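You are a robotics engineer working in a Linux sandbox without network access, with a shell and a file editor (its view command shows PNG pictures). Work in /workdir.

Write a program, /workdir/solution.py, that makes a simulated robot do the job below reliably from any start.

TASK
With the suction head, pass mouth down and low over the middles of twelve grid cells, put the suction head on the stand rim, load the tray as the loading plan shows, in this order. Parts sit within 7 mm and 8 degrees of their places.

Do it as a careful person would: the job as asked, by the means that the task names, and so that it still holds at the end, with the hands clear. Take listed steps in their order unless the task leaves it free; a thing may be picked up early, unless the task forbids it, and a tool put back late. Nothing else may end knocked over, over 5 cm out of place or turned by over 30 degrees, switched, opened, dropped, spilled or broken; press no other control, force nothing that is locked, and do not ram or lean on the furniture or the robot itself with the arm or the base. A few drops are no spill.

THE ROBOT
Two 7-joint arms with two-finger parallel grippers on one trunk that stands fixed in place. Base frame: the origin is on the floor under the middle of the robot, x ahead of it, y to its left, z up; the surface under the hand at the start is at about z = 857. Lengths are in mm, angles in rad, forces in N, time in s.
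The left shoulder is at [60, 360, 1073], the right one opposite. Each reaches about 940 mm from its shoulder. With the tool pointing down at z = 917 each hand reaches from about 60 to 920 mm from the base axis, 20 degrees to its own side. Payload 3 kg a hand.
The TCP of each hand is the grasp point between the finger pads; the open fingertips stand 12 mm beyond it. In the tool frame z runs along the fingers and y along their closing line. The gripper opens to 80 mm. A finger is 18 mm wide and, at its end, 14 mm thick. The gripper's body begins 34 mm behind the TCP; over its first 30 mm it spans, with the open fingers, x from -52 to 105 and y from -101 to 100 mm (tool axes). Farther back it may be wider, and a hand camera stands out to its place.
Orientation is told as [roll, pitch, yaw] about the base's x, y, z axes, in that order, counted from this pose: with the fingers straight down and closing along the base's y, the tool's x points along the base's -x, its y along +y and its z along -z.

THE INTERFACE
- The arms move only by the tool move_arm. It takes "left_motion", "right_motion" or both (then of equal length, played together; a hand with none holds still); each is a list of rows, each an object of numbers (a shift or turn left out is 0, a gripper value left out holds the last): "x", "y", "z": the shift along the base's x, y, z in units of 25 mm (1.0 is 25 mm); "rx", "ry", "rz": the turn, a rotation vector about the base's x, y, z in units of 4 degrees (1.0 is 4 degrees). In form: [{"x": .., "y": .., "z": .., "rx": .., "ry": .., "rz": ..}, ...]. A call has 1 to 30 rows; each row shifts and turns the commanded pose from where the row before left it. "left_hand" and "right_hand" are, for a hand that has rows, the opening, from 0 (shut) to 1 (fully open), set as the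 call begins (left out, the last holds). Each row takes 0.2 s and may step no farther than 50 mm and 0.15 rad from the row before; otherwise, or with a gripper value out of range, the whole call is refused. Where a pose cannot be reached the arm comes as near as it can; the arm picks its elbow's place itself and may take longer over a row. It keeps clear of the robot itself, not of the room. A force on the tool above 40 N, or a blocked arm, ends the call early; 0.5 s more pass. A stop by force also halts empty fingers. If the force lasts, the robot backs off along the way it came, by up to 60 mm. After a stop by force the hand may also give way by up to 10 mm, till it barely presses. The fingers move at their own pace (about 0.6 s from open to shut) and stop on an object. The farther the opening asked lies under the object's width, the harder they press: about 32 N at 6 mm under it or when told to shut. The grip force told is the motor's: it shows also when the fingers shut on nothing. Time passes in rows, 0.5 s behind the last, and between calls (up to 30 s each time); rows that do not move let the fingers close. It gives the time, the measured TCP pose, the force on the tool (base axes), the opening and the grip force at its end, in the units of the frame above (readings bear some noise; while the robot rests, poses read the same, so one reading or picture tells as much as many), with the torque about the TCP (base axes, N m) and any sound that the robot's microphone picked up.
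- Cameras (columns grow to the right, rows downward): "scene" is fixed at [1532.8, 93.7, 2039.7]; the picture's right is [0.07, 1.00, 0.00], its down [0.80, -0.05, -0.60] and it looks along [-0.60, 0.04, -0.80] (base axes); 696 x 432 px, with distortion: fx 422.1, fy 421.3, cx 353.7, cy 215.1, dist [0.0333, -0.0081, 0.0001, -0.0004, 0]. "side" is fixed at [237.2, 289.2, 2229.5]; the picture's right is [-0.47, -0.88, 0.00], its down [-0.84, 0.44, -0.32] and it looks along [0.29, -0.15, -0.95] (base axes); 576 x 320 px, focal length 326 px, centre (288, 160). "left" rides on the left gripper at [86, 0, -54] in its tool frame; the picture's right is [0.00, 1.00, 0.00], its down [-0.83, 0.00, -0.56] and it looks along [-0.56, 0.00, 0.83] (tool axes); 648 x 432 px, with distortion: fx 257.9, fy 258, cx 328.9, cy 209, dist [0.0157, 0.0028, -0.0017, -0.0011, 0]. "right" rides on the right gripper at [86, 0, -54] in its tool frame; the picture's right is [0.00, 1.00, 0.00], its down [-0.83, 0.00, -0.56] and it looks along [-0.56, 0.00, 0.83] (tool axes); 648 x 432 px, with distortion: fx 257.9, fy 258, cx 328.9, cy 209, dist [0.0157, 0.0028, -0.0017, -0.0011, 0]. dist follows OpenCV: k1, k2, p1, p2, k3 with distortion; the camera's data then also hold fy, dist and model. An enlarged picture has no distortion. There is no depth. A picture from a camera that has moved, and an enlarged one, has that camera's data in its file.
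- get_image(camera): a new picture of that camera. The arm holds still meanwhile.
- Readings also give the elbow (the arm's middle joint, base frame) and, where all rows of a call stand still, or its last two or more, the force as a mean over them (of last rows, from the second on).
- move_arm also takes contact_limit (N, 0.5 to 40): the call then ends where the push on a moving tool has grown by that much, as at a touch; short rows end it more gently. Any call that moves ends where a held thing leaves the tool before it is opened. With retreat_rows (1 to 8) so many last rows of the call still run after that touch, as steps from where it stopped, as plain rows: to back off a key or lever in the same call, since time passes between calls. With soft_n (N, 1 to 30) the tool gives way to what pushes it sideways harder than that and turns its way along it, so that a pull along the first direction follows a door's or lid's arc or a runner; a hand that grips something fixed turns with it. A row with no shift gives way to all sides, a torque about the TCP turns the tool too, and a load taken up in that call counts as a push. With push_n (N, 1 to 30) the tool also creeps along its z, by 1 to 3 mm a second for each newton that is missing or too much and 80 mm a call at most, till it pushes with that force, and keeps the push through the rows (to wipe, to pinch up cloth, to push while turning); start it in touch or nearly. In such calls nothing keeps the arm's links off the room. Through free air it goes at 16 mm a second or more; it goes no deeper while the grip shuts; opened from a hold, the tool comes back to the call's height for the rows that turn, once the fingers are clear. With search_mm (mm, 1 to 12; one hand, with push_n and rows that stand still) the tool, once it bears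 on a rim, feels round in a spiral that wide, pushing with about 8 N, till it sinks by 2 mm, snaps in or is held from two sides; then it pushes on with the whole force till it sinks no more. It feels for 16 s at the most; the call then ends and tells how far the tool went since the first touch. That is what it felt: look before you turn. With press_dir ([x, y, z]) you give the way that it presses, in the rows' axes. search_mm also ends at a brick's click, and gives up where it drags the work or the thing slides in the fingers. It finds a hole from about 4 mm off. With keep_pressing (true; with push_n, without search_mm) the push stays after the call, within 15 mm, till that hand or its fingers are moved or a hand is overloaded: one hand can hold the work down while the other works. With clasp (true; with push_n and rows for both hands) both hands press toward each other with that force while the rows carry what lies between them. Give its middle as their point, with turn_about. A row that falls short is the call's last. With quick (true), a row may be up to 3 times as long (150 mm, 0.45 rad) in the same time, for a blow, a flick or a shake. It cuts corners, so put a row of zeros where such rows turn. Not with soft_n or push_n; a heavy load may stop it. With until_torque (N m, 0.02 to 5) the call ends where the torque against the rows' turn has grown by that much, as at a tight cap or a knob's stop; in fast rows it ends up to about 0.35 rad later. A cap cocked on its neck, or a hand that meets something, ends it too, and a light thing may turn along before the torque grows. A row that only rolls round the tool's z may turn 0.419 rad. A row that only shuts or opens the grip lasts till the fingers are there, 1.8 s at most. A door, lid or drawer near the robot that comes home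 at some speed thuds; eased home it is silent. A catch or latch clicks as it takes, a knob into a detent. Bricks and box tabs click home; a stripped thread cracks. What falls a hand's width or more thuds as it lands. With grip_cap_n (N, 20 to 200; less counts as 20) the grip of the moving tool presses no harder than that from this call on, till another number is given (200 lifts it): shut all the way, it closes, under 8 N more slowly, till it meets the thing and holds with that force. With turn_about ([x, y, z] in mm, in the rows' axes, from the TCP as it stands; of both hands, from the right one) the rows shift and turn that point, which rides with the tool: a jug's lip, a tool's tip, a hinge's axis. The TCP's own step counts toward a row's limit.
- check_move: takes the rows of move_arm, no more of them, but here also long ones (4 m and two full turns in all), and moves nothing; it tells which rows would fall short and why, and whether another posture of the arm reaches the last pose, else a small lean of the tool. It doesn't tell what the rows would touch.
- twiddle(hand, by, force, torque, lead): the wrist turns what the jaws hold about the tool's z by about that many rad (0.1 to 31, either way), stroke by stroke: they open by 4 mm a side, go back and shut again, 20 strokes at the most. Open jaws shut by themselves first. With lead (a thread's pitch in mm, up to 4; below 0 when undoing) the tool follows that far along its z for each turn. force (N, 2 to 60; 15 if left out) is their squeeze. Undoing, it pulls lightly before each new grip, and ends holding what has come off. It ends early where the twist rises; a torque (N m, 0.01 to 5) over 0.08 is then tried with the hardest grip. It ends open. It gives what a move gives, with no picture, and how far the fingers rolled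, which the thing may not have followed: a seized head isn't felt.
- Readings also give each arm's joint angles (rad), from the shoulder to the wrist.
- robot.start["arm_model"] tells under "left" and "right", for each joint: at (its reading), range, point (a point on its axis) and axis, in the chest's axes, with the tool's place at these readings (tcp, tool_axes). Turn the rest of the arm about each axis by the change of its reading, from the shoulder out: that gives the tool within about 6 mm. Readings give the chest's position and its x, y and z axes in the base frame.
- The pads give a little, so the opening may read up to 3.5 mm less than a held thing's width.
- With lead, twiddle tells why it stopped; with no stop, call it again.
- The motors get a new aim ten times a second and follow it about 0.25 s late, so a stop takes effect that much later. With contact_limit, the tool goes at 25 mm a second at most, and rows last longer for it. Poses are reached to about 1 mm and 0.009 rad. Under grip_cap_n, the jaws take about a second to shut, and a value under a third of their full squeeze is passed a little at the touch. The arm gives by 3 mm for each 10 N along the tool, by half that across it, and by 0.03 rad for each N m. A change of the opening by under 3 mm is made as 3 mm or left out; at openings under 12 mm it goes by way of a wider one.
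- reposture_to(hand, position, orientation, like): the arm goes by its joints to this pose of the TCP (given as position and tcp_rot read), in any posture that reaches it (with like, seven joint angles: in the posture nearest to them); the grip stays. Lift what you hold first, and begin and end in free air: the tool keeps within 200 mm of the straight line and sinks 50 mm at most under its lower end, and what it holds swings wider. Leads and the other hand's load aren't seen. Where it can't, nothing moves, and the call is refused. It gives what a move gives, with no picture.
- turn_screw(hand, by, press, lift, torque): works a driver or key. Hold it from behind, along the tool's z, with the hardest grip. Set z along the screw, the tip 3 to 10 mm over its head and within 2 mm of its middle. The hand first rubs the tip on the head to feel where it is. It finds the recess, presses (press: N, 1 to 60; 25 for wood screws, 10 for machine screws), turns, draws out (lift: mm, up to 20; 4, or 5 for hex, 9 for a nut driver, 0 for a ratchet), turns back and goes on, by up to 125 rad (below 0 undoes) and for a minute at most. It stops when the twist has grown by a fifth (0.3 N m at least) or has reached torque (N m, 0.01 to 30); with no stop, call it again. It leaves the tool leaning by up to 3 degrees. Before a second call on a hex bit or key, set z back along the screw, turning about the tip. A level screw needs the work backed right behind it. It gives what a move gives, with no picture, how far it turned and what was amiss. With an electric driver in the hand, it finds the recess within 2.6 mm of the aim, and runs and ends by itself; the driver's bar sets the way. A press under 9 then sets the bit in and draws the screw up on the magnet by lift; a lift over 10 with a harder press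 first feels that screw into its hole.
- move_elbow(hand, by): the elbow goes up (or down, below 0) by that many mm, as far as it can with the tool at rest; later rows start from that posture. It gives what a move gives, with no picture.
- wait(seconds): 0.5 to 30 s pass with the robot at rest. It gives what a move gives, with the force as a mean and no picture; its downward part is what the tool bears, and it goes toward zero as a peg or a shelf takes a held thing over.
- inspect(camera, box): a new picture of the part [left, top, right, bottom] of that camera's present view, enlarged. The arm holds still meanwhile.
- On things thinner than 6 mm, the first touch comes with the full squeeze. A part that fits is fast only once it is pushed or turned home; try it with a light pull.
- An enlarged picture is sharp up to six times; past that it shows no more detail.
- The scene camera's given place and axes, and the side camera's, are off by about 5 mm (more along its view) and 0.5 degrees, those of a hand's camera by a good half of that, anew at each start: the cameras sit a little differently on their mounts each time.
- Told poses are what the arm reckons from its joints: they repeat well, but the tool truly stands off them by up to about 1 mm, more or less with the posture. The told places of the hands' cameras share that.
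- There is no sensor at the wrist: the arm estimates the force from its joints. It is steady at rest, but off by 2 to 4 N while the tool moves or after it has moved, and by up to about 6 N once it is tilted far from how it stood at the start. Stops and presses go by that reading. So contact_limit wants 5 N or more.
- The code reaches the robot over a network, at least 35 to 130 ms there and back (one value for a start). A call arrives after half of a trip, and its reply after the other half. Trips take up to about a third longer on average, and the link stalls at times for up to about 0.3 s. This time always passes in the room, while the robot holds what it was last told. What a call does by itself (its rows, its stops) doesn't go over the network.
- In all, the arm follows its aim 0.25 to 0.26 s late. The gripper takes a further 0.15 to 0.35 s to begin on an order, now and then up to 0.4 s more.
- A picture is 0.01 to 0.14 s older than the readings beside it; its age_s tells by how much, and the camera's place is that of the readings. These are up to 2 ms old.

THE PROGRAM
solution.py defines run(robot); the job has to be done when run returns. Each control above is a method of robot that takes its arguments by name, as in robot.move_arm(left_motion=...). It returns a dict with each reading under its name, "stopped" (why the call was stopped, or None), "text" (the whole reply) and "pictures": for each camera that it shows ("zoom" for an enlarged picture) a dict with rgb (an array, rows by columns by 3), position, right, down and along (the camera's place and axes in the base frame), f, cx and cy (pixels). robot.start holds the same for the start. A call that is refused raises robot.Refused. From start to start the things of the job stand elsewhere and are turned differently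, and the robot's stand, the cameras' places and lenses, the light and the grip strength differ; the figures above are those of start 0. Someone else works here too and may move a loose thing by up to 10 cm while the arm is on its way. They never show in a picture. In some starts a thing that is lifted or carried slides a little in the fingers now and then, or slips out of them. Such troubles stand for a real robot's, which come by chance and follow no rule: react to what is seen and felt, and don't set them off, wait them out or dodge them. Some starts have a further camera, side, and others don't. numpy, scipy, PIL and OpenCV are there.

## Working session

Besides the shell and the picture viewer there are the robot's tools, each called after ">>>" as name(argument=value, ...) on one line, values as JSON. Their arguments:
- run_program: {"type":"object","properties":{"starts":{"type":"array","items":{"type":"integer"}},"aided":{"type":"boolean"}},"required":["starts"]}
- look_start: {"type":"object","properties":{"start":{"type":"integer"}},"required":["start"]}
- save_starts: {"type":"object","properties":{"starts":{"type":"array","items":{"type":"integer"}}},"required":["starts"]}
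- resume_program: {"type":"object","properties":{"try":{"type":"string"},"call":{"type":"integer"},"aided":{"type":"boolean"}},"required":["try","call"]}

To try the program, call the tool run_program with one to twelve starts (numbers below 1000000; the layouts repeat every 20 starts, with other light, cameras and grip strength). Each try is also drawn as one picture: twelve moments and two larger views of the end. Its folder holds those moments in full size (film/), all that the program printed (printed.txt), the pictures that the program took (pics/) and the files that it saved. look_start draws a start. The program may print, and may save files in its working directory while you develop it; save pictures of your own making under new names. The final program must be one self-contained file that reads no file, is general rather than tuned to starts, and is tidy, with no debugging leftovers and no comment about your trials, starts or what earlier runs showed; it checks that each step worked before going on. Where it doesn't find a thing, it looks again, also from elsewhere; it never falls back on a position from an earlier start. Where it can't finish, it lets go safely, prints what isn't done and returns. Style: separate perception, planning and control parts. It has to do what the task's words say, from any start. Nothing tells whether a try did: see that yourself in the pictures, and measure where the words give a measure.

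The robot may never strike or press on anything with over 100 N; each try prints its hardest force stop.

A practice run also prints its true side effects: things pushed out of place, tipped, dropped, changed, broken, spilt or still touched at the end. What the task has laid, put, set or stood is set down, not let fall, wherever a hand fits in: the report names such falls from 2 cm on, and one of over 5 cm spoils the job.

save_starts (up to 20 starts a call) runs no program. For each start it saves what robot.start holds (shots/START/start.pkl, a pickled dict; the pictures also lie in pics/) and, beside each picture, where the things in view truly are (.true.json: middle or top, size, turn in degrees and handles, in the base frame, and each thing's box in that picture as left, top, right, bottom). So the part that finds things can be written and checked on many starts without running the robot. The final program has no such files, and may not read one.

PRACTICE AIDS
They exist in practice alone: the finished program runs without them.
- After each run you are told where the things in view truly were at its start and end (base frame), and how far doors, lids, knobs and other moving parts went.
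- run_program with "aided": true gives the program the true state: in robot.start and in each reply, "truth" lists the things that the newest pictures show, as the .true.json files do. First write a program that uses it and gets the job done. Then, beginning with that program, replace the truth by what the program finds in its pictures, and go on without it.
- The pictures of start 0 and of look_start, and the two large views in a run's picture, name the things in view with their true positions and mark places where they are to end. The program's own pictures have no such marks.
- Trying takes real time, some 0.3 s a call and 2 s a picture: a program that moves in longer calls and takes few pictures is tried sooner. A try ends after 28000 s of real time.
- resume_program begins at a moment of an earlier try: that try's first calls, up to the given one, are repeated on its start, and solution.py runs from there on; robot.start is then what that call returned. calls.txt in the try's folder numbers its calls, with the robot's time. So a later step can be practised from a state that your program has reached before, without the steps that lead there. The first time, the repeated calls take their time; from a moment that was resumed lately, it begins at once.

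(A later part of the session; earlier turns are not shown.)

View /workdir/runs/024_start15008/film.png

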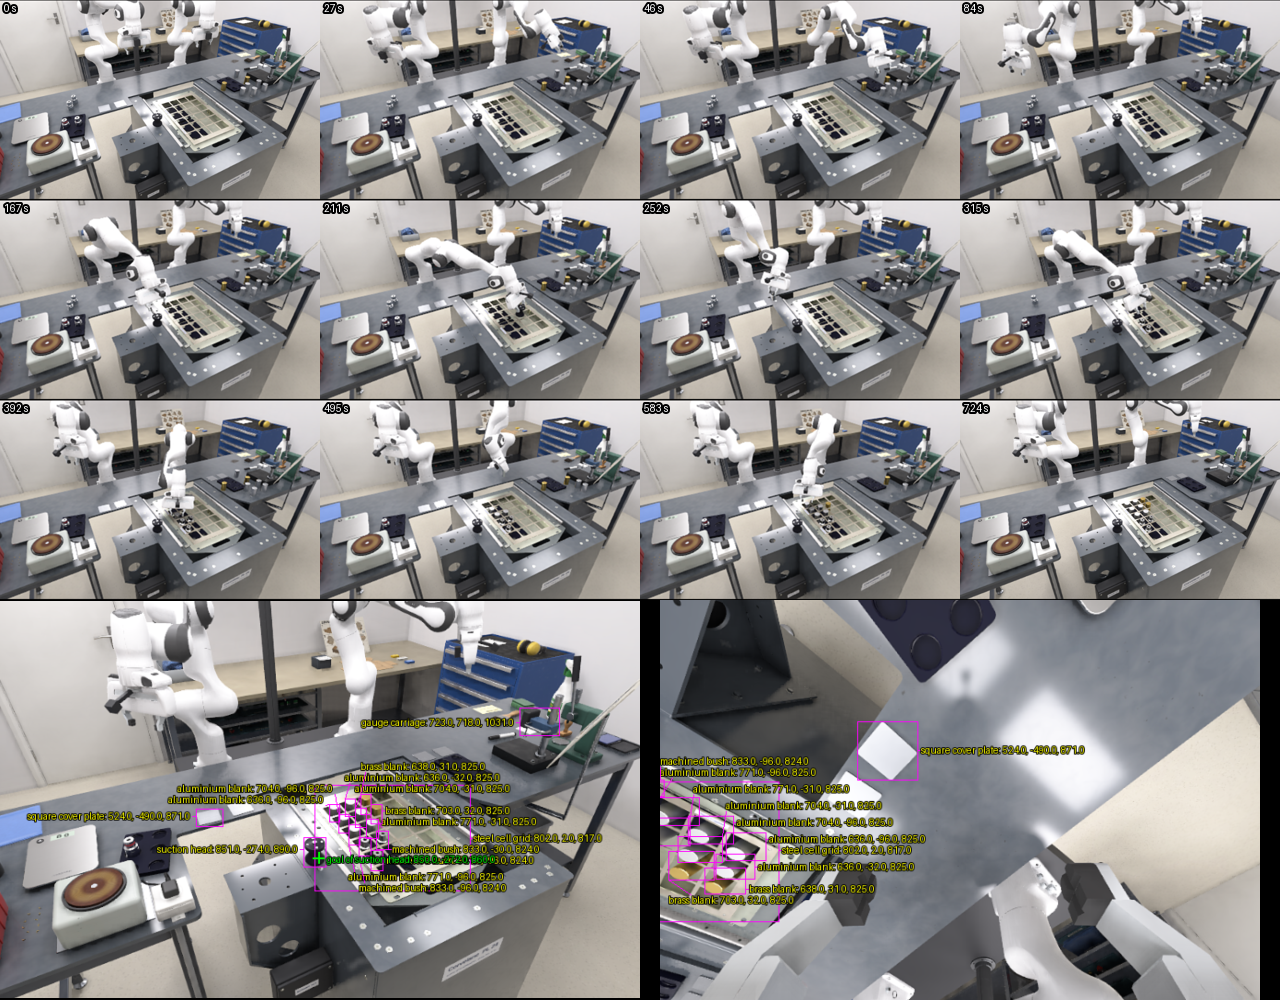

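```bash
cd /workdir && cat t48.py && ls runs/025_start20016 && ls runs/025_start20016/pics | wc -l && head -5 runs/025_start20016/calls.txt | cut -c1-300 && cat dbg.py && cat build.sh
```

```text
from dev import *
import re
d=sys.argv[1]; a,b=int(sys.argv[2]),int(sys.argv[3])
fs=sorted([f for f in glob.glob(d+'/pics/*.png') if '/000' not in f],key=lambda f:int(f.split('/')[-1].split('_')[0]))
calls=[l.split() for l in open(d+'/calls.txt') if 'get_image' in l or 'inspect' in l]
for k,(f,c) in enumerate(zip(fs,calls)):
    if a<=k<=b:
        cam=Camera(load(f),np.zeros(6)); z=cam.tool_axes[:,2]
        print(k,f.split('/')[-1],c[0],c[1],cam.tool_point,round(float(np.arccos(-z[2])),2),round(float(bearing(z)),2))
calls.txt
film
film.png
pics
printed.txt
solution.py
562
1 6.0 s move_arm
2 10.8 s move_arm
3 10.9 s get_image
4 13.6 s move_arm
5 13.7 s get_image


# ---------------------------------------------------------------- development trace
import pickle, time
np.set_printoptions(precision=1, suppress=True, linewidth=220)
LOG, VIEWS = [], []
def say(*a):
    LOG.append(' '.join(str(x) for x in a))
_run = run
class Rec:
    def __init__(s, robot):
        s.r = robot; s.start = robot.start; s.Refused = robot.Refused; s.n = 0; s.truth = None; s.t = 0
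    def __getattr__(s, name):
        f = getattr(s.r, name)
        def g(**k):
            r = f(**k); s.n += 1; s.last = r
            if name in ('get_image', 'inspect'): s.truth = r.get('truth')
            else: s.t = r.get('time_s', s.t)
            if r.get('stopped'): say(f'  #{s.n} STOP', str(r['stopped'])[:130])
            for line in str(r.get('text', '')).split('\n'):
                if name == 'move_arm' and ('reach' in line or 'short' in line or ('sound' in line.lower())): say(f'  #{s.n} TEXT', line[:140])
            return r
        return g
def err(part):
    T = RB.truth
    if not T: return ''
    T = [t for t in (T['things'] if isinstance(T, dict) else T) if 'centre' in t]
    t = min(T, key=lambda t: length(np.array(t['centre']) - part.middle))
    return f"err{part.middle - t['centre']} true tilt {t.get('tilt')}"
def desc(p): return f'{p.kind[:5]} top{p.top} lean {np.degrees(p.lean):.0f}'
def wrap(cls, name, before=None, after=None):
    f = getattr(cls, name) if isinstance(cls, type) else cls[name]
    def g(*a, **k):
        if before: before(*a, **k)
        r = f(*a, **k)
        if after: after(r, *a, **k)
        return r
    if isinstance(cls, type): setattr(cls, name, g)
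    else: cls[name] = g
def _view(v, arm, picture):
    VIEWS.append(dict(n=RB.n, arm=arm.name, gap=arm.gap, mount=arm.mount.copy(), tray=arm.tray and arm.tray.numbers, held=arm.held and (arm.held.kind, arm.held.top, arm.held.axis),
                      parts=[(p.kind, p.top, p.axis) for p in JOB[0].parts], truth=RB.truth, q=arm.reading[arm.name + '_joint angles'], elbow=arm.reading[arm.name + '_elbow']))
JOB = []
wrap(Lookout, '__init__', lambda s, r: JOB.append(s))
wrap(Arm, 'view_of', None, _view)
wrap(Lookout, 'calibrate', None, lambda r, s, arm: say(f'#{RB.n} cal {arm.name} {arm.mount} tray {arm.tray.numbers}'))
wrap(Lookout, 'read_plan', None, lambda r, s: say('plan', ' '.join(f'{c[0]}{c[1]}{k[:2]}' for c, k in r.items())))
wrap(globals(), 'find_parts', None, lambda r, views, kind, tray, area, lean, known: say(f'#{RB.n} find {kind[:5]} {np.round(area)} lean {lean:.2f}:', '; '.join(f'{desc(p)} s{m:.2f}' for m, p in r)))
wrap(Lookout, 'examine', None, lambda r, s, part: say(f'  #{RB.n} EXAMINE {desc(r[1])} s{r[0]:.2f} {err(r[1])}'))
wrap(globals(), 'remeasure', None, lambda r, views, part: say(f'  #{RB.n} remeasure {desc(r[1])} s{r[0]:.2f} {err(r[1])}'))
Q = lambda arm: np.array(arm.reading[arm.name + '_joint angles'])
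wrap(Arm, 'untwist', lambda arm, pose: say(f'  #{RB.n} untwist {arm.name} from {Q(arm)}'), lambda r, arm, pose: say(f'      to {Q(arm)} off {length(arm.pose.point - pose.point):.0f}'))
wrap(Handler, 'pick', lambda s, arm, part, grip: say(f'#{RB.n} t{RB.t:.0f} PICK {arm.name} {desc(part)} tilt {grip.pose.tilt:.2f} swing {arm.limb.swing(grip.pose):.1f} hold {hold_of(grip.held):.2f} cost {grip.cost:.1f}'))
wrap(globals(), 'refind', None, lambda r, view, part, *a: r is None and say(f'  #{RB.n} refind failed {desc(part)} s{scores([view], [part])[0]:.2f}'))
wrap(Lookout, 'review', None, lambda r, s, arm, part: say(f'  #{RB.n} review {desc(part)} {err(part)}'))
def _hold(v, s, arm):
    p = arm.held.in_room(arm.pose.point, arm.axes); v2 = v.clear; v.mask_hand(); sc = scores([v], [p])[0]; v.clear = v2
    say(f'  #{RB.n} hold {hold_of(arm.held):.2f} side {np.degrees(arm.held.axis[1]):.1f} top{arm.held.top} s{sc:.2f} gap {arm.gap:.1f} foot{arm.tray.local(p.foot)} lean {np.degrees(p.lean):.0f} q3 {arm.reading[arm.name + "_joint angles"][2]:.1f} {err(p)}')
wrap(Handler, 'check_hold', None, _hold)
wrap(globals(), 'measure_tray', None, lambda r, views, tray, filled=None, **k: filled is not None and say(f'      tray change {r[0].numbers - tray.numbers} share {r[1]:.2f}'))
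wrap(Handler, 'insert', lambda s, arm, part, cell, az: say(f'  #{RB.n} INSERT {cell} seat{arm.tray.local(arm.tray.seat(cell))}'))
wrap(Handler, 'set_down', lambda s, arm, part, pl: say(f'  #{RB.n} SET at {pl.spot} tilt {pl.pose.tilt:.2f}'))
wrap(Handler, 'release', None, lambda r, s, arm, part, spot: say(f'  #{RB.n} released off{part.top - spot - part.shape.height * UP} lean {np.degrees(part.lean):.0f} {err(part)}'))
DROPS = 0
if DROPS:
    _carry, _survey, dropped = Handler.carry, Job.survey, Counter()
    def survey(s):
        _survey(s); s.swept = s.head_rests = True; s.rng = np.random.default_rng(int(s.tray.centre[0] * 1000) % 9973)
    def carry(s, arm, part, goal):
        last = dropped['last']; dropped['last'] = 0
        if part.shape is HEAD or last == len(s.loaded) + 1 or abs(goal.tilt - arm.pose.tilt) > 0.3:
            dropped['last'] = last; return _carry(s, arm, part, goal)
        dropped['last'] = len(s.loaded) + 1
        path = plan_carry(arm.limb, arm.tray, s.others(part), arm.held, arm.pose, goal)
        k = int(len(path) * s.rng.uniform(0.35, 0.93)); arm.follow(path[:k], s.CARRY_STEP)
        held, arm.held = arm.held, None
        step = unit((path[min(k + 2, len(path) - 1)] - path[k - 1])[:3] * vec(1, 1, 0)) * 1.1
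        arm.send([dict(x=-step[0], y=-step[1])] * 2 + [{}], arm.pose.azimuth)
        arm.send([dict(x=step[0], y=step[1])] * 3, arm.pose.azimuth, **{f'{arm.name}_hand': (held.shape.grip_width + 12) / 80})
        say(f'#{RB.n} TEST DROP at {arm.tray.local(arm.pose.point)}')
        raise Dropped(arm, held.in_room(arm.pose.point, arm.axes))
    Handler.carry, Job.survey, Job.audit = carry, survey, lambda s: None
_print = print
def print(*a):
    say(f'#{RB.n} !!', *a); _print(f'#{RB.n}', *a)
def run(robot):
    global RB
    RB = Rec(robot); t0 = time.process_time()
    try:
        _run(RB)
    except Exception:
        import traceback; print(traceback.format_exc()[-900:])
    finally:
        say(f'end t{RB.t:.0f} calls {RB.n} cpu {time.process_time() - t0:.0f}')
        open('log.txt', 'w').write('\n'.join(LOG)); pickle.dump(VIEWS, open('views.pkl', 'wb'))
#!/bin/bash
# ./build.sh [final]
cd /workdir; out=""; for f in src/*.py; do cat $f | sed -e :a -e '/^\n*$/{$d;N;ba' -e '}'; echo; echo; done | sed -e :a -e '/^\n*$/{$d;N;ba' -e '}' > solution.py
[ "$1" = final ] || cat dbg.py >> solution.py
python -c "import ast;ast.parse(open('solution.py').read())"; wc -l solution.py
```

View /workdir/runs/025_start20016/film.png

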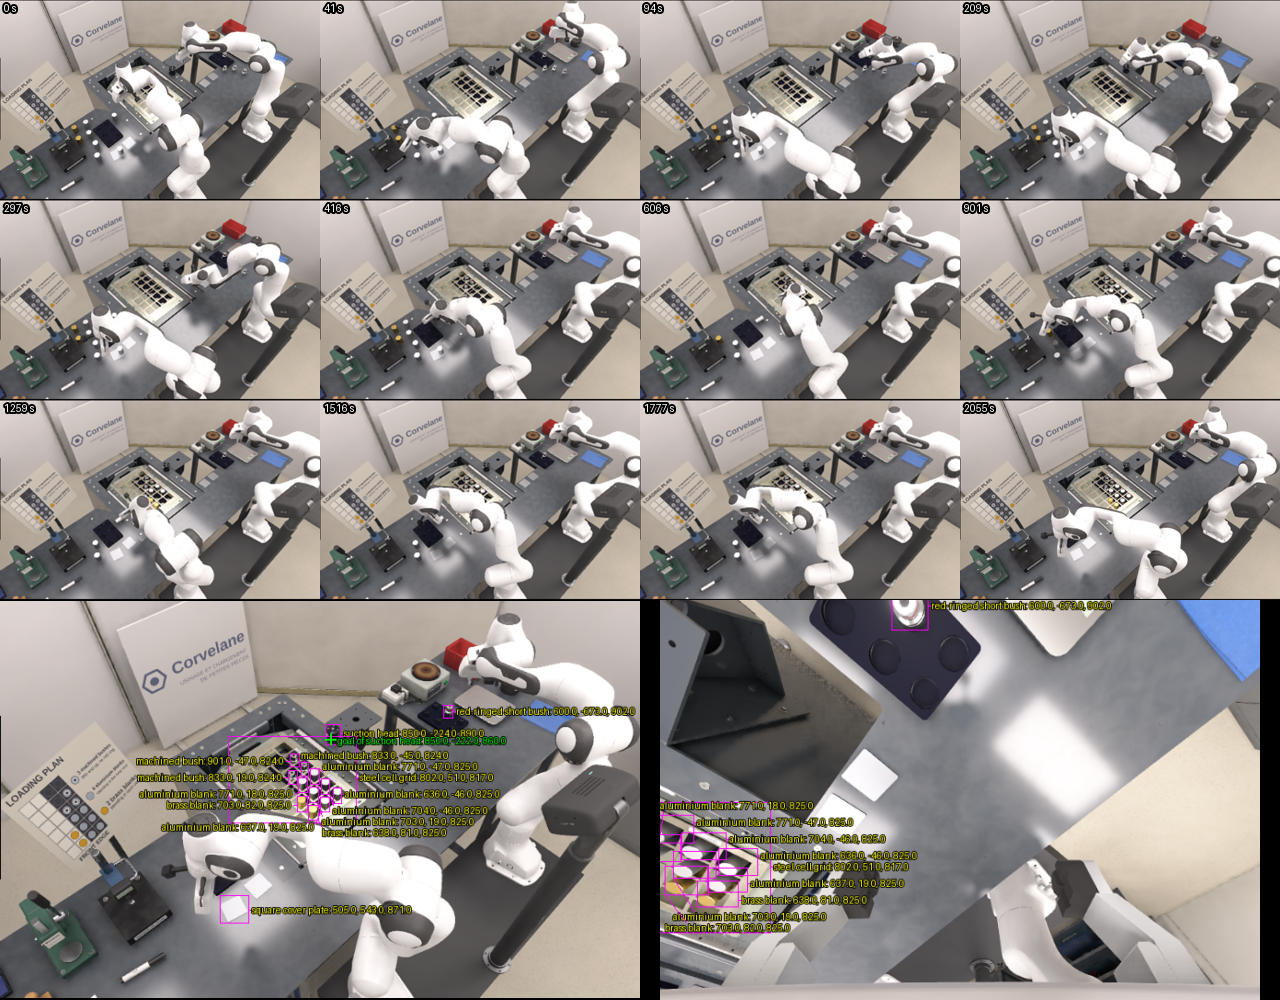

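```bash
cd /workdir && python t48.py runs/025_start20016 105 270 | awk '{print $1,$2,$3,$4,$5,$6,$7,$8,$9,$10}' | sed 's/\.png//' | column -c 200; cat dev.py
```

```text
import glob,pickle,time,sys,json
for f in sorted(glob.glob('src/[a-h]_*.py')): exec(compile(open(f).read(),f,'exec'))
from tools_m import load,montage
import tools_m
np.set_printoptions(precision=1,suppress=True,linewidth=200)
def dataset(d):
    L=pickle.load(open(d+'/log.pkl','rb')); fs=[f for f in sorted(glob.glob(d+'/pics/*.png')) if '/000' not in f]
    for l,f in zip(L['log'],fs): l['file']=f
    return L
def view(L,l): return View(load(l['file']),L['mounts'][l['arm']],l['gap'])
def draw(v,parts,scale=1,col=(0,0,255)):
    im=cv2.resize(v.rgb[:,:,::-1].astype(np.uint8),None,fx=scale,fy=scale,interpolation=cv2.INTER_CUBIC)
    for p in parts:
        P,T,S=outline(p.shape,p.top[None],p.axis[None],v)
        for u in (v.project(P[0][S[0]])+.5)*scale:
            if abs(u).max()<1e4: cv2.circle(im,tuple(np.round(u*8).astype(int)),6,col,-1,cv2.LINE_AA,3)
    return im
def crop(v,p,half=45,scale=4,marks=True):
    im=draw(v,[p] if marks else [],scale); u=((v.project(p.middle)+.5)*scale)
    return cv2.getRectSubPix(im,(2*half*scale,)*2,tuple(u))
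class Run:
    def __init__(s,d):
        s.d=glob.glob('runs/'+d+'*')[0] if not d.startswith('runs') else d; s.V={v['n']:v for v in pickle.load(open(s.d+'/views.pkl','rb'))}
    def file(s,n):
        fs=sorted([f for f in glob.glob(s.d+'/pics/*.png') if '/000' not in f],key=lambda f:int(f.split('/')[-1].split('_')[0]))
        return fs[[k for k in s.V if k].index(n)]
    def view(s,n):
        r=s.V[n]; return View(load(s.file(n)),r['mount'],r['gap'],None if r['tray'] is None else Tray.from_numbers(r['tray']))
    def parts(s,n): return [Part(*p) for p in s.V[n]['parts']]
    def near(s,n,p): return min(s.parts(n),key=lambda q:length(q.top-vec(*p)))
    def held(s,n):
        v=s.view(n); return Part(*s.V[n]['held']).in_room(v.tool_point,v.tool_axes)bash: column: command not found
```

```bash
cd /workdir && python t48.py runs/025_start20016 105 280 | sed 's/\.png//; s/  */ /g' | awk '{$1=""; print}' | paste - - | cut -c1-140
```

```text
 316_left 279 664.0 [700.2 400.8 962.3] 0.35 -1.57	 318_left 281 668.4 [699.8 401.5 886.8] 0.36 -1.59
 322_left 285 677.5 [ 591.7 319.1 1059.3] 0.55 -0.09	 324_left 287 679.7 [ 591.8 434.6 1059.7] 0.55 0.14
 326_left 289 682.0 [ 716.6 435.6 1059.6] 0.55 0.12	 328_left 291 684.2 [ 716.4 318.9 1059.6] 0.55 -0.05
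 332_left 294 714.8 [ 741.4 661.5 1002.8] 0.9 2.02	 334_left 296 719.1 [742. 662.2 927.9] 0.9 2.02
 337_left 299 723.4 [742.1 662.5 951.9] 0.9 2.02	 342_left 304 734.6 [ 600.3 449.4 1059.5] 0.55 0.15
 344_left 306 736.8 [ 602.4 565.9 1059.5] 0.55 0.36	 346_left 308 739.0 [ 727. 567.9 1059.2] 0.55 0.3
 348_left 310 741.2 [ 724.5 450.4 1059.5] 0.55 0.14	 352_left 313 754.5 [700.2 401.6 962.2] 0.35 -1.58
 354_left 315 758.9 [698.9 399.7 885.9] 0.35 -1.58	 358_left 319 767.7 [ 590.8 317.2 1059.5] 0.55 -0.09
 360_left 321 769.9 [ 592. 433.5 1059.6] 0.55 0.14	 362_left 323 772.1 [ 716.2 433.7 1060. ] 0.55 0.11
 364_left 325 774.3 [ 716.3 317.4 1059.6] 0.55 -0.05	 368_left 328 803.7 [700.1 400.6 962. ] 0.35 -1.55
 370_left 330 808.1 [699.2 400.6 886.6] 0.35 -1.59	 374_left 334 816.9 [ 591.4 318.6 1059.1] 0.55 -0.08
 376_left 336 819.2 [ 591.1 434.2 1059.8] 0.55 0.14	 378_left 338 821.4 [ 716.9 435.2 1059. ] 0.55 0.12
 380_left 340 823.6 [ 715.6 318.3 1060. ] 0.55 -0.07	 384_left 343 853.2 [700.6 400.8 962. ] 0.35 -1.58
 386_left 345 857.5 [699.1 401. 887.2] 0.35 -1.58	 390_left 349 866.5 [ 590.7 318.3 1059.1] 0.55 -0.08
 392_left 351 868.7 [ 592.1 433.7 1059.7] 0.55 0.13	 394_left 353 871.1 [ 715.7 435. 1059.6] 0.55 0.12
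 396_left 355 873.3 [ 716. 318.1 1059.4] 0.55 -0.06	 400_left 358 902.3 [ 744.9 589.5 1002.6] 0.5 0.73
 402_left 360 906.7 [744.7 590.3 927.9] 0.5 0.72	 405_left 363 911.2 [744.6 590. 952.1] 0.5 0.72
 407_left 365 917.5 [592. 103.2 909.4] 0.51 -0.44	 410_left 368 923.0 [637.5 81.3 857.3] 0.52 -0.45
 414_left 372 928.8 [626.3 86.6 922.4] 0.52 -0.44	 417_left 375 936.9 [699.8 400.6 962.5] 0.36 -1.57
 419_left 377 941.3 [698.9 399.7 885.4] 0.36 -1.57	 424_left 381 950.3 [ 591.5 316.6 1059.4] 0.55 -0.09
 426_left 383 952.5 [ 590.8 432.8 1060.4] 0.55 0.13	 428_left 385 954.7 [ 717.2 433.8 1060.3] 0.55 0.12
 430_left 387 956.9 [ 715.6 317. 1059.8] 0.55 -0.07	 433_left 390 986.6 [701. 400.5 961.9] 0.35 -1.59
 435_left 392 990.9 [698.7 401.4 887.3] 0.35 -1.58	 440_left 396 999.8 [ 592.1 318.1 1059.6] 0.56 -0.06
 442_left 398 1002.0 [ 591.5 434.7 1060.2] 0.55 0.14	 444_left 400 1004.2 [ 716.1 435.2 1059.2] 0.55 0.11
 446_left 402 1006.4 [ 716.8 318.7 1060.7] 0.55 -0.06	 449_left 405 1037.9 [699.9 400.5 961.4] 0.35 -1.57
 451_left 407 1042.3 [699.5 399.5 885.5] 0.35 -1.58	 455_left 411 1051.3 [ 591.4 317.1 1059.8] 0.55 -0.08
 458_left 413 1053.5 [ 591.5 433.3 1059.9] 0.55 0.12	 460_left 415 1055.9 [ 717.2 433.6 1059.7] 0.55 0.13
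 462_left 417 1058.1 [ 715.7 316.8 1060.6] 0.55 -0.07	 465_left 420 1088.1 [700.6 401.3 962.6] 0.35 -1.57
 467_left 422 1092.5 [700. 400. 886.2] 0.35 -1.57	 471_left 426 1101.5 [ 590.6 318.6 1059.5] 0.55 -0.07
 477_left 431 1111.4 [ 591.9 434.1 1060. ] 0.55 0.14	 479_left 433 1113.6 [ 716.5 434.7 1059.3] 0.55 0.1
 481_left 435 1115.8 [ 716. 319.3 1059.8] 0.55 -0.06	 484_left 438 1147.3 [699.8 400.3 962.7] 0.35 -1.57
 486_left 440 1151.6 [699.7 400.8 886.8] 0.35 -1.6	 490_left 444 1160.6 [ 590.7 317.9 1060.3] 0.55 -0.07
 492_left 446 1162.8 [ 591.6 434.5 1060.1] 0.55 0.12	 494_left 448 1165.0 [ 717. 435.2 1059.8] 0.55 0.13
 496_left 450 1167.2 [ 716. 318.5 1060. ] 0.55 -0.06	 500_left 453 1197.5 [700.4 400.7 962.3] 0.35 -1.57
 502_left 455 1201.8 [699.7 401.7 887.7] 0.35 -1.59	 506_left 459 1210.6 [ 590.9 318.8 1060.1] 0.55 -0.08
 508_left 461 1212.8 [ 591.8 435.9 1059.9] 0.55 0.14	 510_left 463 1215.0 [ 716.2 435.3 1059.9] 0.55 0.12
 512_left 465 1217.2 [ 716. 319.3 1060.1] 0.55 -0.06	 515_left 468 1247.8 [700.4 400.9 962.5] 0.35 -1.58
 517_left 470 1252.2 [699.7 401.4 887.4] 0.35 -1.58	 522_left 474 1261.0 [ 591.2 318.8 1060.5] 0.55 -0.08
 524_left 476 1263.3 [ 591.3 435.2 1059.8] 0.55 0.14	 526_left 478 1265.8 [ 716.7 435.8 1059.7] 0.55 0.12
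 528_left 480 1268.0 [ 716. 318.4 1060. ] 0.55 -0.06	 531_left 483 1299.6 [700.7 401.6 962.4] 0.35 -1.58
 533_left 485 1304.0 [699.5 401.1 887.1] 0.35 -1.57	 540_left 492 1321.7 [ 591. 318.3 1060.5] 0.55 -0.08
 542_left 494 1323.9 [ 591.1 434.4 1059.9] 0.55 0.14	 545_left 496 1326.1 [ 716.3 435.1 1059.7] 0.55 0.11
 547_left 498 1328.3 [ 716.6 318.7 1060.1] 0.55 -0.05	 550_left 501 1362.7 [700.2 400.1 961.4] 0.35 -1.57
 552_left 503 1367.0 [699.9 401.1 887.4] 0.35 -1.57	 556_left 507 1376.0 [ 591.9 318.6 1059.8] 0.56 -0.06
 558_left 509 1378.2 [ 591.4 434.7 1060.1] 0.55 0.13	 560_left 511 1380.4 [ 716.2 435.2 1059.9] 0.54 0.12
 562_left 513 1382.6 [ 716.1 318.7 1060. ] 0.55 -0.07	 566_left 516 1414.2 [700.6 400.8 962.5] 0.35 -1.58
 568_left 518 1418.5 [699.1 401.6 887.3] 0.35 -1.57	 572_left 522 1427.5 [ 591.5 318.5 1059.4] 0.55 -0.07
 574_left 524 1429.9 [ 591.2 434.6 1060.4] 0.55 0.13	 576_left 526 1432.1 [ 716.3 435.5 1060.2] 0.55 0.12
 578_left 528 1434.3 [ 716.1 318.7 1059.4] 0.55 -0.05	 581_left 531 1466.2 [700.5 400.6 963.3] 0.35 -1.56
 583_left 533 1470.7 [699.8 402. 887.1] 0.35 -1.58	 587_left 537 1479.7 [ 591.9 319. 1059.3] 0.55 -0.08
 589_left 539 1481.9 [ 590.6 435. 1060.3] 0.55 0.14	 591_left 541 1484.1 [ 717. 435.5 1060.2] 0.55 0.12
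 593_left 543 1486.3 [ 716.3 319.6 1060. ] 0.55 -0.06	 597_left 546 1517.8 [700.5 400.6 962.5] 0.35 -1.57
 599_left 548 1522.2 [699.1 401.2 886.8] 0.35 -1.58	 603_left 552 1531.2 [ 591.7 318.6 1059.5] 0.55 -0.08
 605_left 554 1533.3 [ 591.6 434.2 1059.8] 0.55 0.13	 607_left 556 1535.9 [ 716.6 435.3 1059.5] 0.55 0.12
 609_left 558 1538.1 [ 716.2 319. 1060.2] 0.55 -0.05	 612_left 561 1569.6 [699.7 400.7 962.6] 0.35 -1.56
 614_left 563 1573.9 [699.7 401.2 886.4] 0.35 -1.57	 621_left 570 1591.3 [ 590.1 319.3 1061. ] 0.56 -0.08
 623_left 572 1593.5 [ 590.9 434. 1060. ] 0.55 0.13	 625_left 574 1595.7 [ 716.8 436. 1059.9] 0.55 0.12
 628_left 576 1597.9 [ 715.4 318.6 1059.5] 0.55 -0.06	 631_left 579 1628.7 [700.7 400.9 962.1] 0.35 -1.56
 633_left 581 1633.2 [699.7 400.9 887.7] 0.35 -1.59	 637_left 585 1642.3 [ 590.8 318.6 1060.2] 0.55 -0.09
 639_left 587 1644.5 [ 592.3 434.4 1059.9] 0.55 0.13	 641_left 589 1646.7 [ 716.2 436. 1060.5] 0.55 0.12
 643_left 591 1648.9 [ 716. 317.9 1059.4] 0.55 -0.05	 646_left 594 1677.6 [700.7 401. 962.5] 0.35 -1.57
 648_left 596 1682.0 [699.3 401. 886.2] 0.35 -1.57	 653_left 600 1690.8 [ 591.2 318.4 1059.5] 0.55 -0.07
 655_left 602 1693.0 [ 592. 434.4 1059.5] 0.55 0.13	 657_left 604 1695.2 [ 715.7 435.5 1060. ] 0.55 0.13
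 659_left 606 1697.4 [ 716.2 318.4 1059.8] 0.55 -0.07	 662_left 609 1728.3 [700.4 400.7 962.6] 0.35 -1.56
 664_left 611 1732.7 [699.3 401.1 885.7] 0.35 -1.59	 668_left 615 1741.8 [ 591.5 318.2 1059.7] 0.55 -0.08
 670_left 617 1744.0 [ 591. 434.3 1059.8] 0.55 0.13	 672_left 619 1746.4 [ 716.8 435.3 1059.6] 0.55 0.12
 674_left 621 1748.6 [ 716.5 318.1 1060.1] 0.55 -0.07	 678_left 624 1779.2 [699.8 400.9 962. ] 0.35 -1.58
 680_left 626 1783.5 [699.4 400.9 887.1] 0.35 -1.58	 683_left 629 1787.8 [699.1 401.1 912.6] 0.35 -1.58
 686_left 632 1798.1 [416.4 -16.4 947.2] 1.22 0.79	 692_left 638 1807.5 [407.7 -8.1 988. ] 1.22 0.79
 697_left 643 1820.1 [ 415.9 -16.1 1003.8] 0.51 -0.8	 699_left 645 1824.5 [415.9 -16.5 927.7] 0.5 -0.82
 702_left 648 1828.8 [415.7 -16.5 952.7] 0.5 -0.82	 704_left 650 1831.9 [595.4 -17.2 913.8] 0.51 -0.62
 707_left 653 1837.7 [635. -45.7 857.1] 0.51 -0.61	 711_left 657 1843.5 [625.1 -39.4 922. ] 0.5 -0.62
 714_left 660 1851.4 [ 635.5 603.5 1003.3] 0.5 0.4	 716_left 662 1855.8 [636.1 604.1 927.2] 0.5 0.4
 719_left 665 1860.2 [636.8 603.9 952.6] 0.5 0.4	 723_left 668 1871.7 [602.2 55.3 924.4] 0.51 -0.84
 726_left 671 1877.8 [635.8 19.3 861.7] 0.52 -0.84	 730_left 675 1883.8 [625.2 24.6 926.3] 0.52 -0.84
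 733_left 678 1892.6 [ 556.7 643.5 1003.4] 0.5 0.52	 735_left 680 1897.1 [556. 643.2 927.2] 0.5 0.51
 738_left 683 1901.5 [556.3 642.9 953. ] 0.5 0.53	 744_left 689 1915.7 [ 405.3 212.3 1060. ] 0.55 1.11
 746_left 691 1918.1 [ 434.9 367.9 1060.8] 0.55 1.55	 748_left 693 1920.1 [ 463.5 356.3 1060.2] 0.55 1.4
 750_left 695 1922.6 [ 446.7 238.3 1060.2] 0.55 1.0	 753_left 698 1956.0 [394. 414.2 961.7] 0.9 2.46
 755_left 700 1960.4 [394.8 414.3 886.9] 0.9 2.46	 758_left 703 1965.0 [394.2 414.5 912.7] 0.9 2.46
 762_left 706 1976.3 [416.4 -17.6 949.1] 0.68 2.34	 768_left 712 1985.8 [409.5 -8.4 987.9] 0.68 2.33
 771_left 715 1992.9 [ 419.3 -17.9 1004.3] 0.5 -0.81	 773_left 717 1997.4 [418.1 -17.8 927.8] 0.5 -0.81
 776_left 720 2001.5 [417.5 -17.7 953.1] 0.5 -0.81	 778_left 722 2005.5 [668.2 54. 924.7] 0.51 -0.78
 781_left 725 2011.8 [703.8 18.5 857.2] 0.51 -0.8	 785_left 729 2017.4 [693.8 24.7 921.9] 0.51 -0.79
 791_right 735 2035.2 [ 599.9 -166.2 1000. ] 0.55 0.34	 793_right 737 2037.9 [ 604.5 22.9 1000. ] 0.55 0.61
 795_right 739 2040.5 [ 789.9 22.1 1000.3] 0.55 0.49	 797_right 741 2043.2 [ 798.8 -162.5 1000. ] 0.55 0.25
```

```bash
cd /workdir && python - <<'E'
import cv2, numpy as np
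d='runs/025_start20016/pics/'
ims=[cv2.imread(d+f'{n}_left.png') for n in (316,318,328,680)]
cv2.imwrite('v/a.png',np.vstack([np.hstack(ims[:2]),np.hstack(ims[2:])]))
E
sed -n 280,286p runs/025_start20016/calls.txt
```

```text
280 668.3 s move_arm
281 668.4 s get_image
282 670.5 s move_arm
283 675.4 s move_arm
284 677.4 s move_arm
285 677.5 s get_image
286 679.6 s move_arm
```

View /workdir/v/a.png

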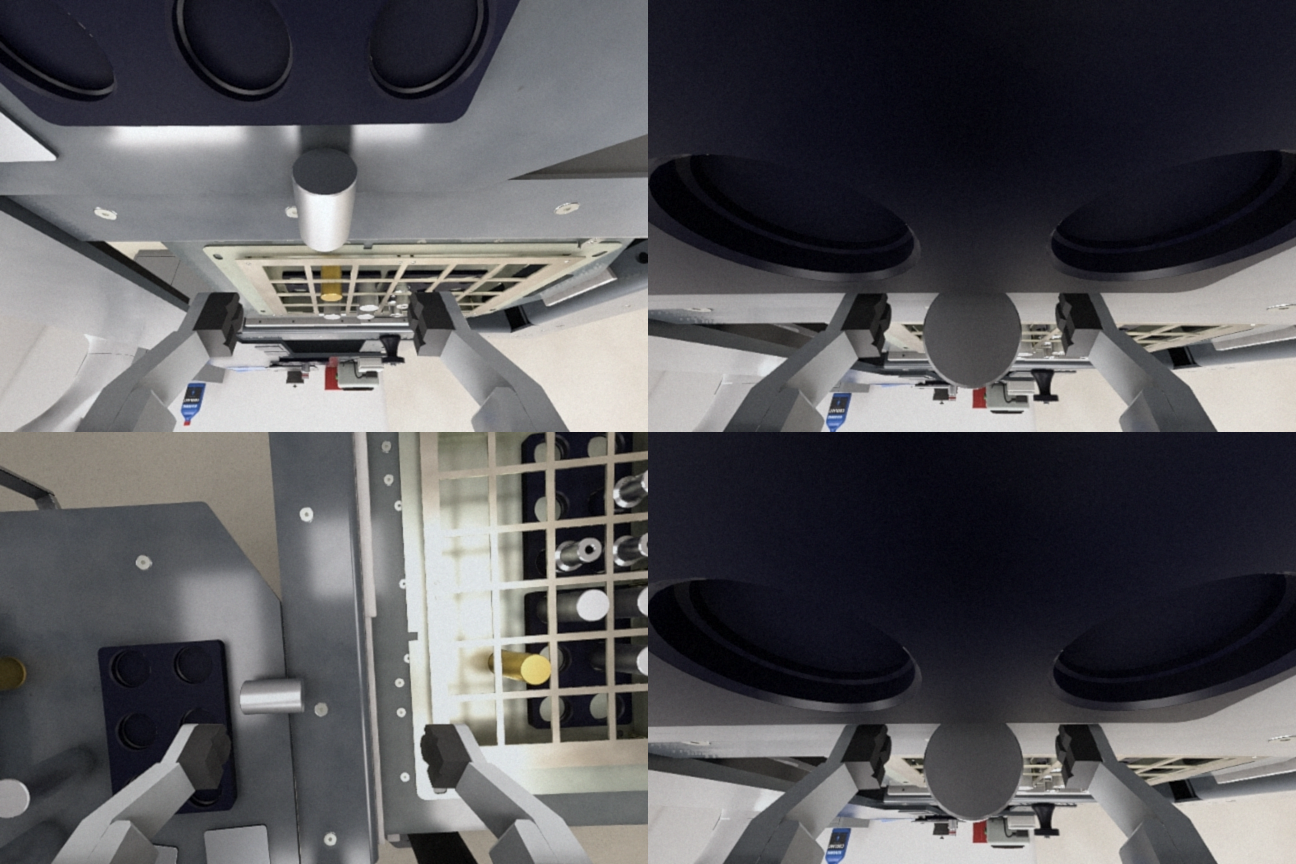

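```bash
cd /workdir && cat src/h_transfer.py
```

```text
# =============================================================================
# Planning: grips, places and routes for a held part
# =============================================================================

TILTS = np.arange(-0.7, 1.01, 0.05)
EASY_HOLD = 0.5             # the tool's tilt to a part at which the camera sees it best
SWEEP_HEIGHT, SWEEP_COUNT = 8.0, 12


@dataclass
class Grip:
    cost: float
    pose: Pose
    way_out: np.ndarray
    opening: float
    held: Part              # the part as it will sit in the tool frame


@dataclass
class Placing:
    cost: float
    spot: np.ndarray
    pose: Pose


def hold_of(held):
    """The tool's tilt at which the held part is upright."""
    return np.arctan2(held.axis[0], -held.axis[2])


def hang(held, tilt):
    """How far the held part reaches below the tool point."""
    return -held.in_room(np.zeros(3), tool_axes(0, tilt)).bottom


def holding(held, spots, azimuths, tilt):
    """The tool points at which the held part rests with its foot on these spots."""
    return spots - (tool_axes(azimuths, tilt) @ held.foot) * vec(1, 1, 0) + hang(held, tilt) * UP


def release_gap(held):
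    return min(held.shape.grip_width + 14, FULL_GAP)


def place_costs(limb, tray, parts, held, spots, tilt):
    """Costs and azimuths, by spot and swing, of holding the part just over these spots."""
    azimuths = limb.azimuth(spots[:, None], SWINGS)
    points = holding(held, spots[:, None], azimuths, tilt)
    points[..., 2] = np.maximum(points[..., 2], tray.centre[2] + 19)
    return pose_costs(limb, tray, parts, points, azimuths, tilt, release_gap(held), berth=20), azimuths


def plan_placing(limb, tray, parts, held, spots, tilt=None):
    """The best way to put the part on one of the spots, the earlier preferred: upright, or,
    with a tilt given, as it lies then and with its top towards the shoulder."""
    if not len(spots):
        return Placing(BLOCKED, None, None)
    lying, tilt = tilt is not None, hold_of(held) if tilt is None else tilt
    costs, azimuths = place_costs(limb, tray, parts, held, spots, tilt)
    costs += np.arange(len(spots))[:, None]
    if lying:
        costs += 20 * dot(tool_axes(azimuths, tilt) @ held.axis, unit(spots - limb.shoulder)[:, None]) + 20
    best = np.unravel_index(costs.argmin(), costs.shape)
    spot, azimuth = spots[best[0]], azimuths[best]
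    return Placing(costs[best], spot, Pose(holding(held, spot, azimuth, tilt), azimuth, tilt))


def grips(limb, tray, parts, part, failed):
    """The ways to take the part, as the best one for each hold; unlike the poses that failed."""
    shape, best = part.shape, {}
    lying = part.lean > 1.0
    ends = [part] + [Part(part.kind, part.foot, -part.axis)] * int(lying and shape.reversible)
    swings, tilts = lattice(SWINGS, TILTS).T
    for end, (spare, surcharge) in product(ends, ((34 if lying else 20, 0), (11, 4))):
        opening = min(shape.grip_width + spare, FULL_GAP)
        centre = end.top - (7 if lying else shape.grip_depth) * end.axis
        azimuths = limb.azimuth(centre, swings)
        axes = tool_axes(azimuths, tilts)
        along = end.axis @ axes                                  # the part's axis in the tool frame
        holds, skews = np.arctan2(along[:, 0], -along[:, 2]), abs(along[:, 1])
        lead = 0 if lying else np.maximum(12 * np.sin(holds) - 9 * np.cos(holds), 0)[:, None]
        points = centre - lead * unit(np.cross(end.axis, axes[..., 1]))
        fingers = np.r_[finger_tips(opening), finger_tips(shape.grip_width)]
        tips = tray.local(points[:, None] + fingers @ np.swapaxes(axes, 1, 2))
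        floor = np.maximum(ground(tips, 2), part.bottom - tray.centre[2])
        raised = np.maximum(floor + 1.5 - tips[..., 2], 0).max(1)
        points[:, 2] += raised
        costs = surcharge + 3 * abs(holds - EASY_HOLD) + (30 if lying else 8) * skews + raised
        for pose in failed:
            unlike = (length(points - pose.point) / 25) ** 2 + (length(axes - pose.axes) ** 2).sum(1) / 0.3
            costs += 15 * np.exp(-unlike)
        usable = np.flatnonzero((skews < (spare / 60 if lying else 0.25)) & (abs(holds) < 1.8) & (raised < 9.5))
        ways = way_out(limb, tray, points[usable], axes[usable])
        approach = [points[usable] + share * HOVER * ways for share in (0, 0.5, 1)]
        costs[usable] += np.max([pose_costs(limb, tray, parts, stage, azimuths[usable], tilts[usable], opening)
                                 for stage in approach], 0)
        drawn = at_height(part.middle, part.bottom + shape.radius) + ways[:, None] * vec(0.3, 0.6, 1)[:, None] * HOVER
        costs[usable] += BLOCKED * (ways[:, 2] < 1) * (np.min(clearance(tray, parts, drawn, shape.radius)[:2], 0) < 0)
        for k, way in zip(usable, ways):
            key = round(holds[k] / 0.05)
            if costs[k] < (best[key].cost if key in best else BLOCKED):
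                held = squeezed(end.in_tool(points[k], axes[k]))
                best[key] = Grip(costs[k], Pose(points[k], azimuths[k], tilts[k]), way, opening, held)
    return sorted(best.values(), key=lambda grip: grip.cost)


def squeezed(held):
    """The part in the tool frame once the pads have centred and squared it."""
    return Part(held.kind, held.top * vec(1, 0, 1), unit(held.axis * vec(1, 0, 1)))


def best_grip(options, cost_of_use):
    """The grip that costs least together with its use, or None."""
    best, least = None, BLOCKED
    for grip in options:
        if grip.cost < least and (cost := grip.cost + cost_of_use(grip)) < least:
            best, least = replace(grip, cost=cost), cost
    return best


def spare_spots(tray, parts):
    """Free spots on the bare bench, those midway between the arms first."""
    spots = tray.world(lattice(np.linspace(*SPARE_AREA[1::-1], 2), np.arange(*SPARE_AREA[2:], 65), (BENCH,)))
    spots = [spot for spot in spots if all(length((spot - part.middle)[:2]) > 110 for part in parts)]
    return np.array(sorted(spots, key=lambda spot: abs(spot[1]) - spot[0])[:8]).reshape(-1, 3)


def rim_spots(tray, parts):
    """Free spots on the stand's rim, from the head's resting place towards the robot."""
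    spots = tray.world(HEAD_REST - np.outer(np.arange(0, 200, 20), (1, 0, 0)))
    return np.array([spot for spot in spots if all(length(spot - part.foot) > 75 for part in parts)]).reshape(-1, 3)


def plan_sweep(limb, tray, parts, held):
    """The cells that the held head can pass over, in a winding line from the front, with
    the azimuth for each."""
    cells = sorted(CELLS, key=lambda cell: (cell[0], cell[1] * (-1) ** (cell[0] + 1)))
    costs, azimuths = place_costs(limb, tray, parts, held, tray.middles(cells) + SWEEP_HEIGHT * UP, hold_of(held))
    return [(cell, row[cost.argmin()]) for cell, cost, row in zip(cells, costs, azimuths) if cost.min() < BLOCKED]


def sweep_cost(limb, tray, parts, held):
    """What it costs to sweep in this hold, the front rows above all, and to rest the head."""
    cells = [cell for cell, _ in plan_sweep(limb, tray, parts, held)]
    if len(cells) < SWEEP_COUNT:
        return BLOCKED
    missed = len(set(CELLS[:SWEEP_COUNT]) - set(cells))
    return 10 * missed + plan_placing(limb, tray, parts, held, rim_spots(tray, parts)).cost


def carry_height(tray, parts, points, radius):
    """How high the bottom of a carried part has to be over these points."""
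    height = ground(tray.local(points), radius + 10)
    height = tray.centre[2] + np.where(height < BENCH, height, CARRIER) + 11
    for part in parts:
        ends = np.linspace(part.top, part.foot, 3)
        near = length((points[..., None, :] - ends)[..., :2]).min(-1) < radius + part.shape.radius + 9
        top = ends[:, 2].max() + part.shape.radius * np.sin(part.lean) + 4 * (part.shape is HEAD)
        height = np.where(near, np.maximum(height, top + 11), height)
    return height


def plan_route(limb, tray, parts, radius, start, goal, step=12.0):
    """Points for the bottom of a carried part: low, round what stands about, and over firm ground."""
    xs, ys = np.arange(*STATION_AREA[:2], step), np.arange(*STATION_AREA[2:], step)
    local = lattice(xs, ys, (0,)).reshape(len(xs), len(ys), 3)
    points = tray.world(local)
    firm = sum(inside(local, area, -1) for area in BENCH_AREAS + RIM_AREAS) > 0
    risk = np.select([firm, inside(local, GRID_AREA), inside(local, PLATE_AREA), inside(local, WELL_AREA)],
                     [0.0, 3.0, 0.5, 2.0], 12.0)
    climb = np.maximum(carry_height(tray, parts, points, radius + 8) - tray.centre[2] - CARRIER - 11, 0)
    out = length((points - limb.shoulder)[..., :2])
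    farthest = max(length((np.array([start, goal]) - limb.shoulder)[:, :2]).max(), 800)
    costs = 1 + blurred(risk, 2.5) + blurred(climb, 0.8) / 4 + 50 * ((out > farthest + 3) | (out < 330))
    for box in FURNITURE:
        distance = distance_from(box[:4], local[..., :2])
        costs += 50 * (distance < radius + 8) * (box[4] < 150) + 6 * np.exp(-distance / 45)
    ends = [np.unravel_index(length((points - end)[..., :2]).argmin(), costs.shape) for end in (start, goal)]
    route = smoothed(np.r_[[start], points[tuple(cheapest_path(costs, *ends)[1:-1].T)], [goal]], 1.2)
    needed = carry_height(tray, parts, route, radius)
    way = np.r_[0, np.cumsum(length(np.diff(route[:, :2], axis=0)))]
    route[:, 2] = (needed - 0.5 * np.maximum(abs(way[:, None] - way) - 2 * step, 0)).max(1)
    return route


def plan_carry(limb, tray, parts, held, start, goal):
    """A path that takes the held part to just above the goal. The hand changes its tilt at
    the first place where it can, with the part lifted so that it may swing."""
    swings = max(abs(pose.tilt - hold_of(held)) for pose in (start, goal)) > 0.3
    route = plan_route(limb, tray, parts, held.shape.height if swings else held.shape.radius, start.point, goal.point)
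    for rise, share in product((0, 30, 80), (0, 1, 0.5, 0.25, 0.75) if swings else (0,)):
        split = round(share * (len(route) - 1))
        before, after = (np.c_[points + (hang(held, tilt) + rise) * UP, np.full(len(points), tilt)]
                         for points, tilt in ((route[:split + 1], start.tilt), (route[split:], goal.tilt)))
        before[0, 2] = max(before[0, 2], start.point[2])
        turning = np.array([before[-1], after[0]])
        turning[:, 2] = max(turning[:, 2].max(), swings * (route[split, 2] + held.shape.height + 10))
        end = np.r_[route[-1] + hang(held, goal.tilt) * UP, goal.tilt]
        track = evenly(np.r_[[np.r_[start.point, start.tilt]], before, turning, after, [end]], 12)
        path = steer(limb, tray, parts, track, start, goal, held.shape.grip_width)
        if path is not None:
            return path
    raise Trouble(f"no clear way for the {held.kind}")
```

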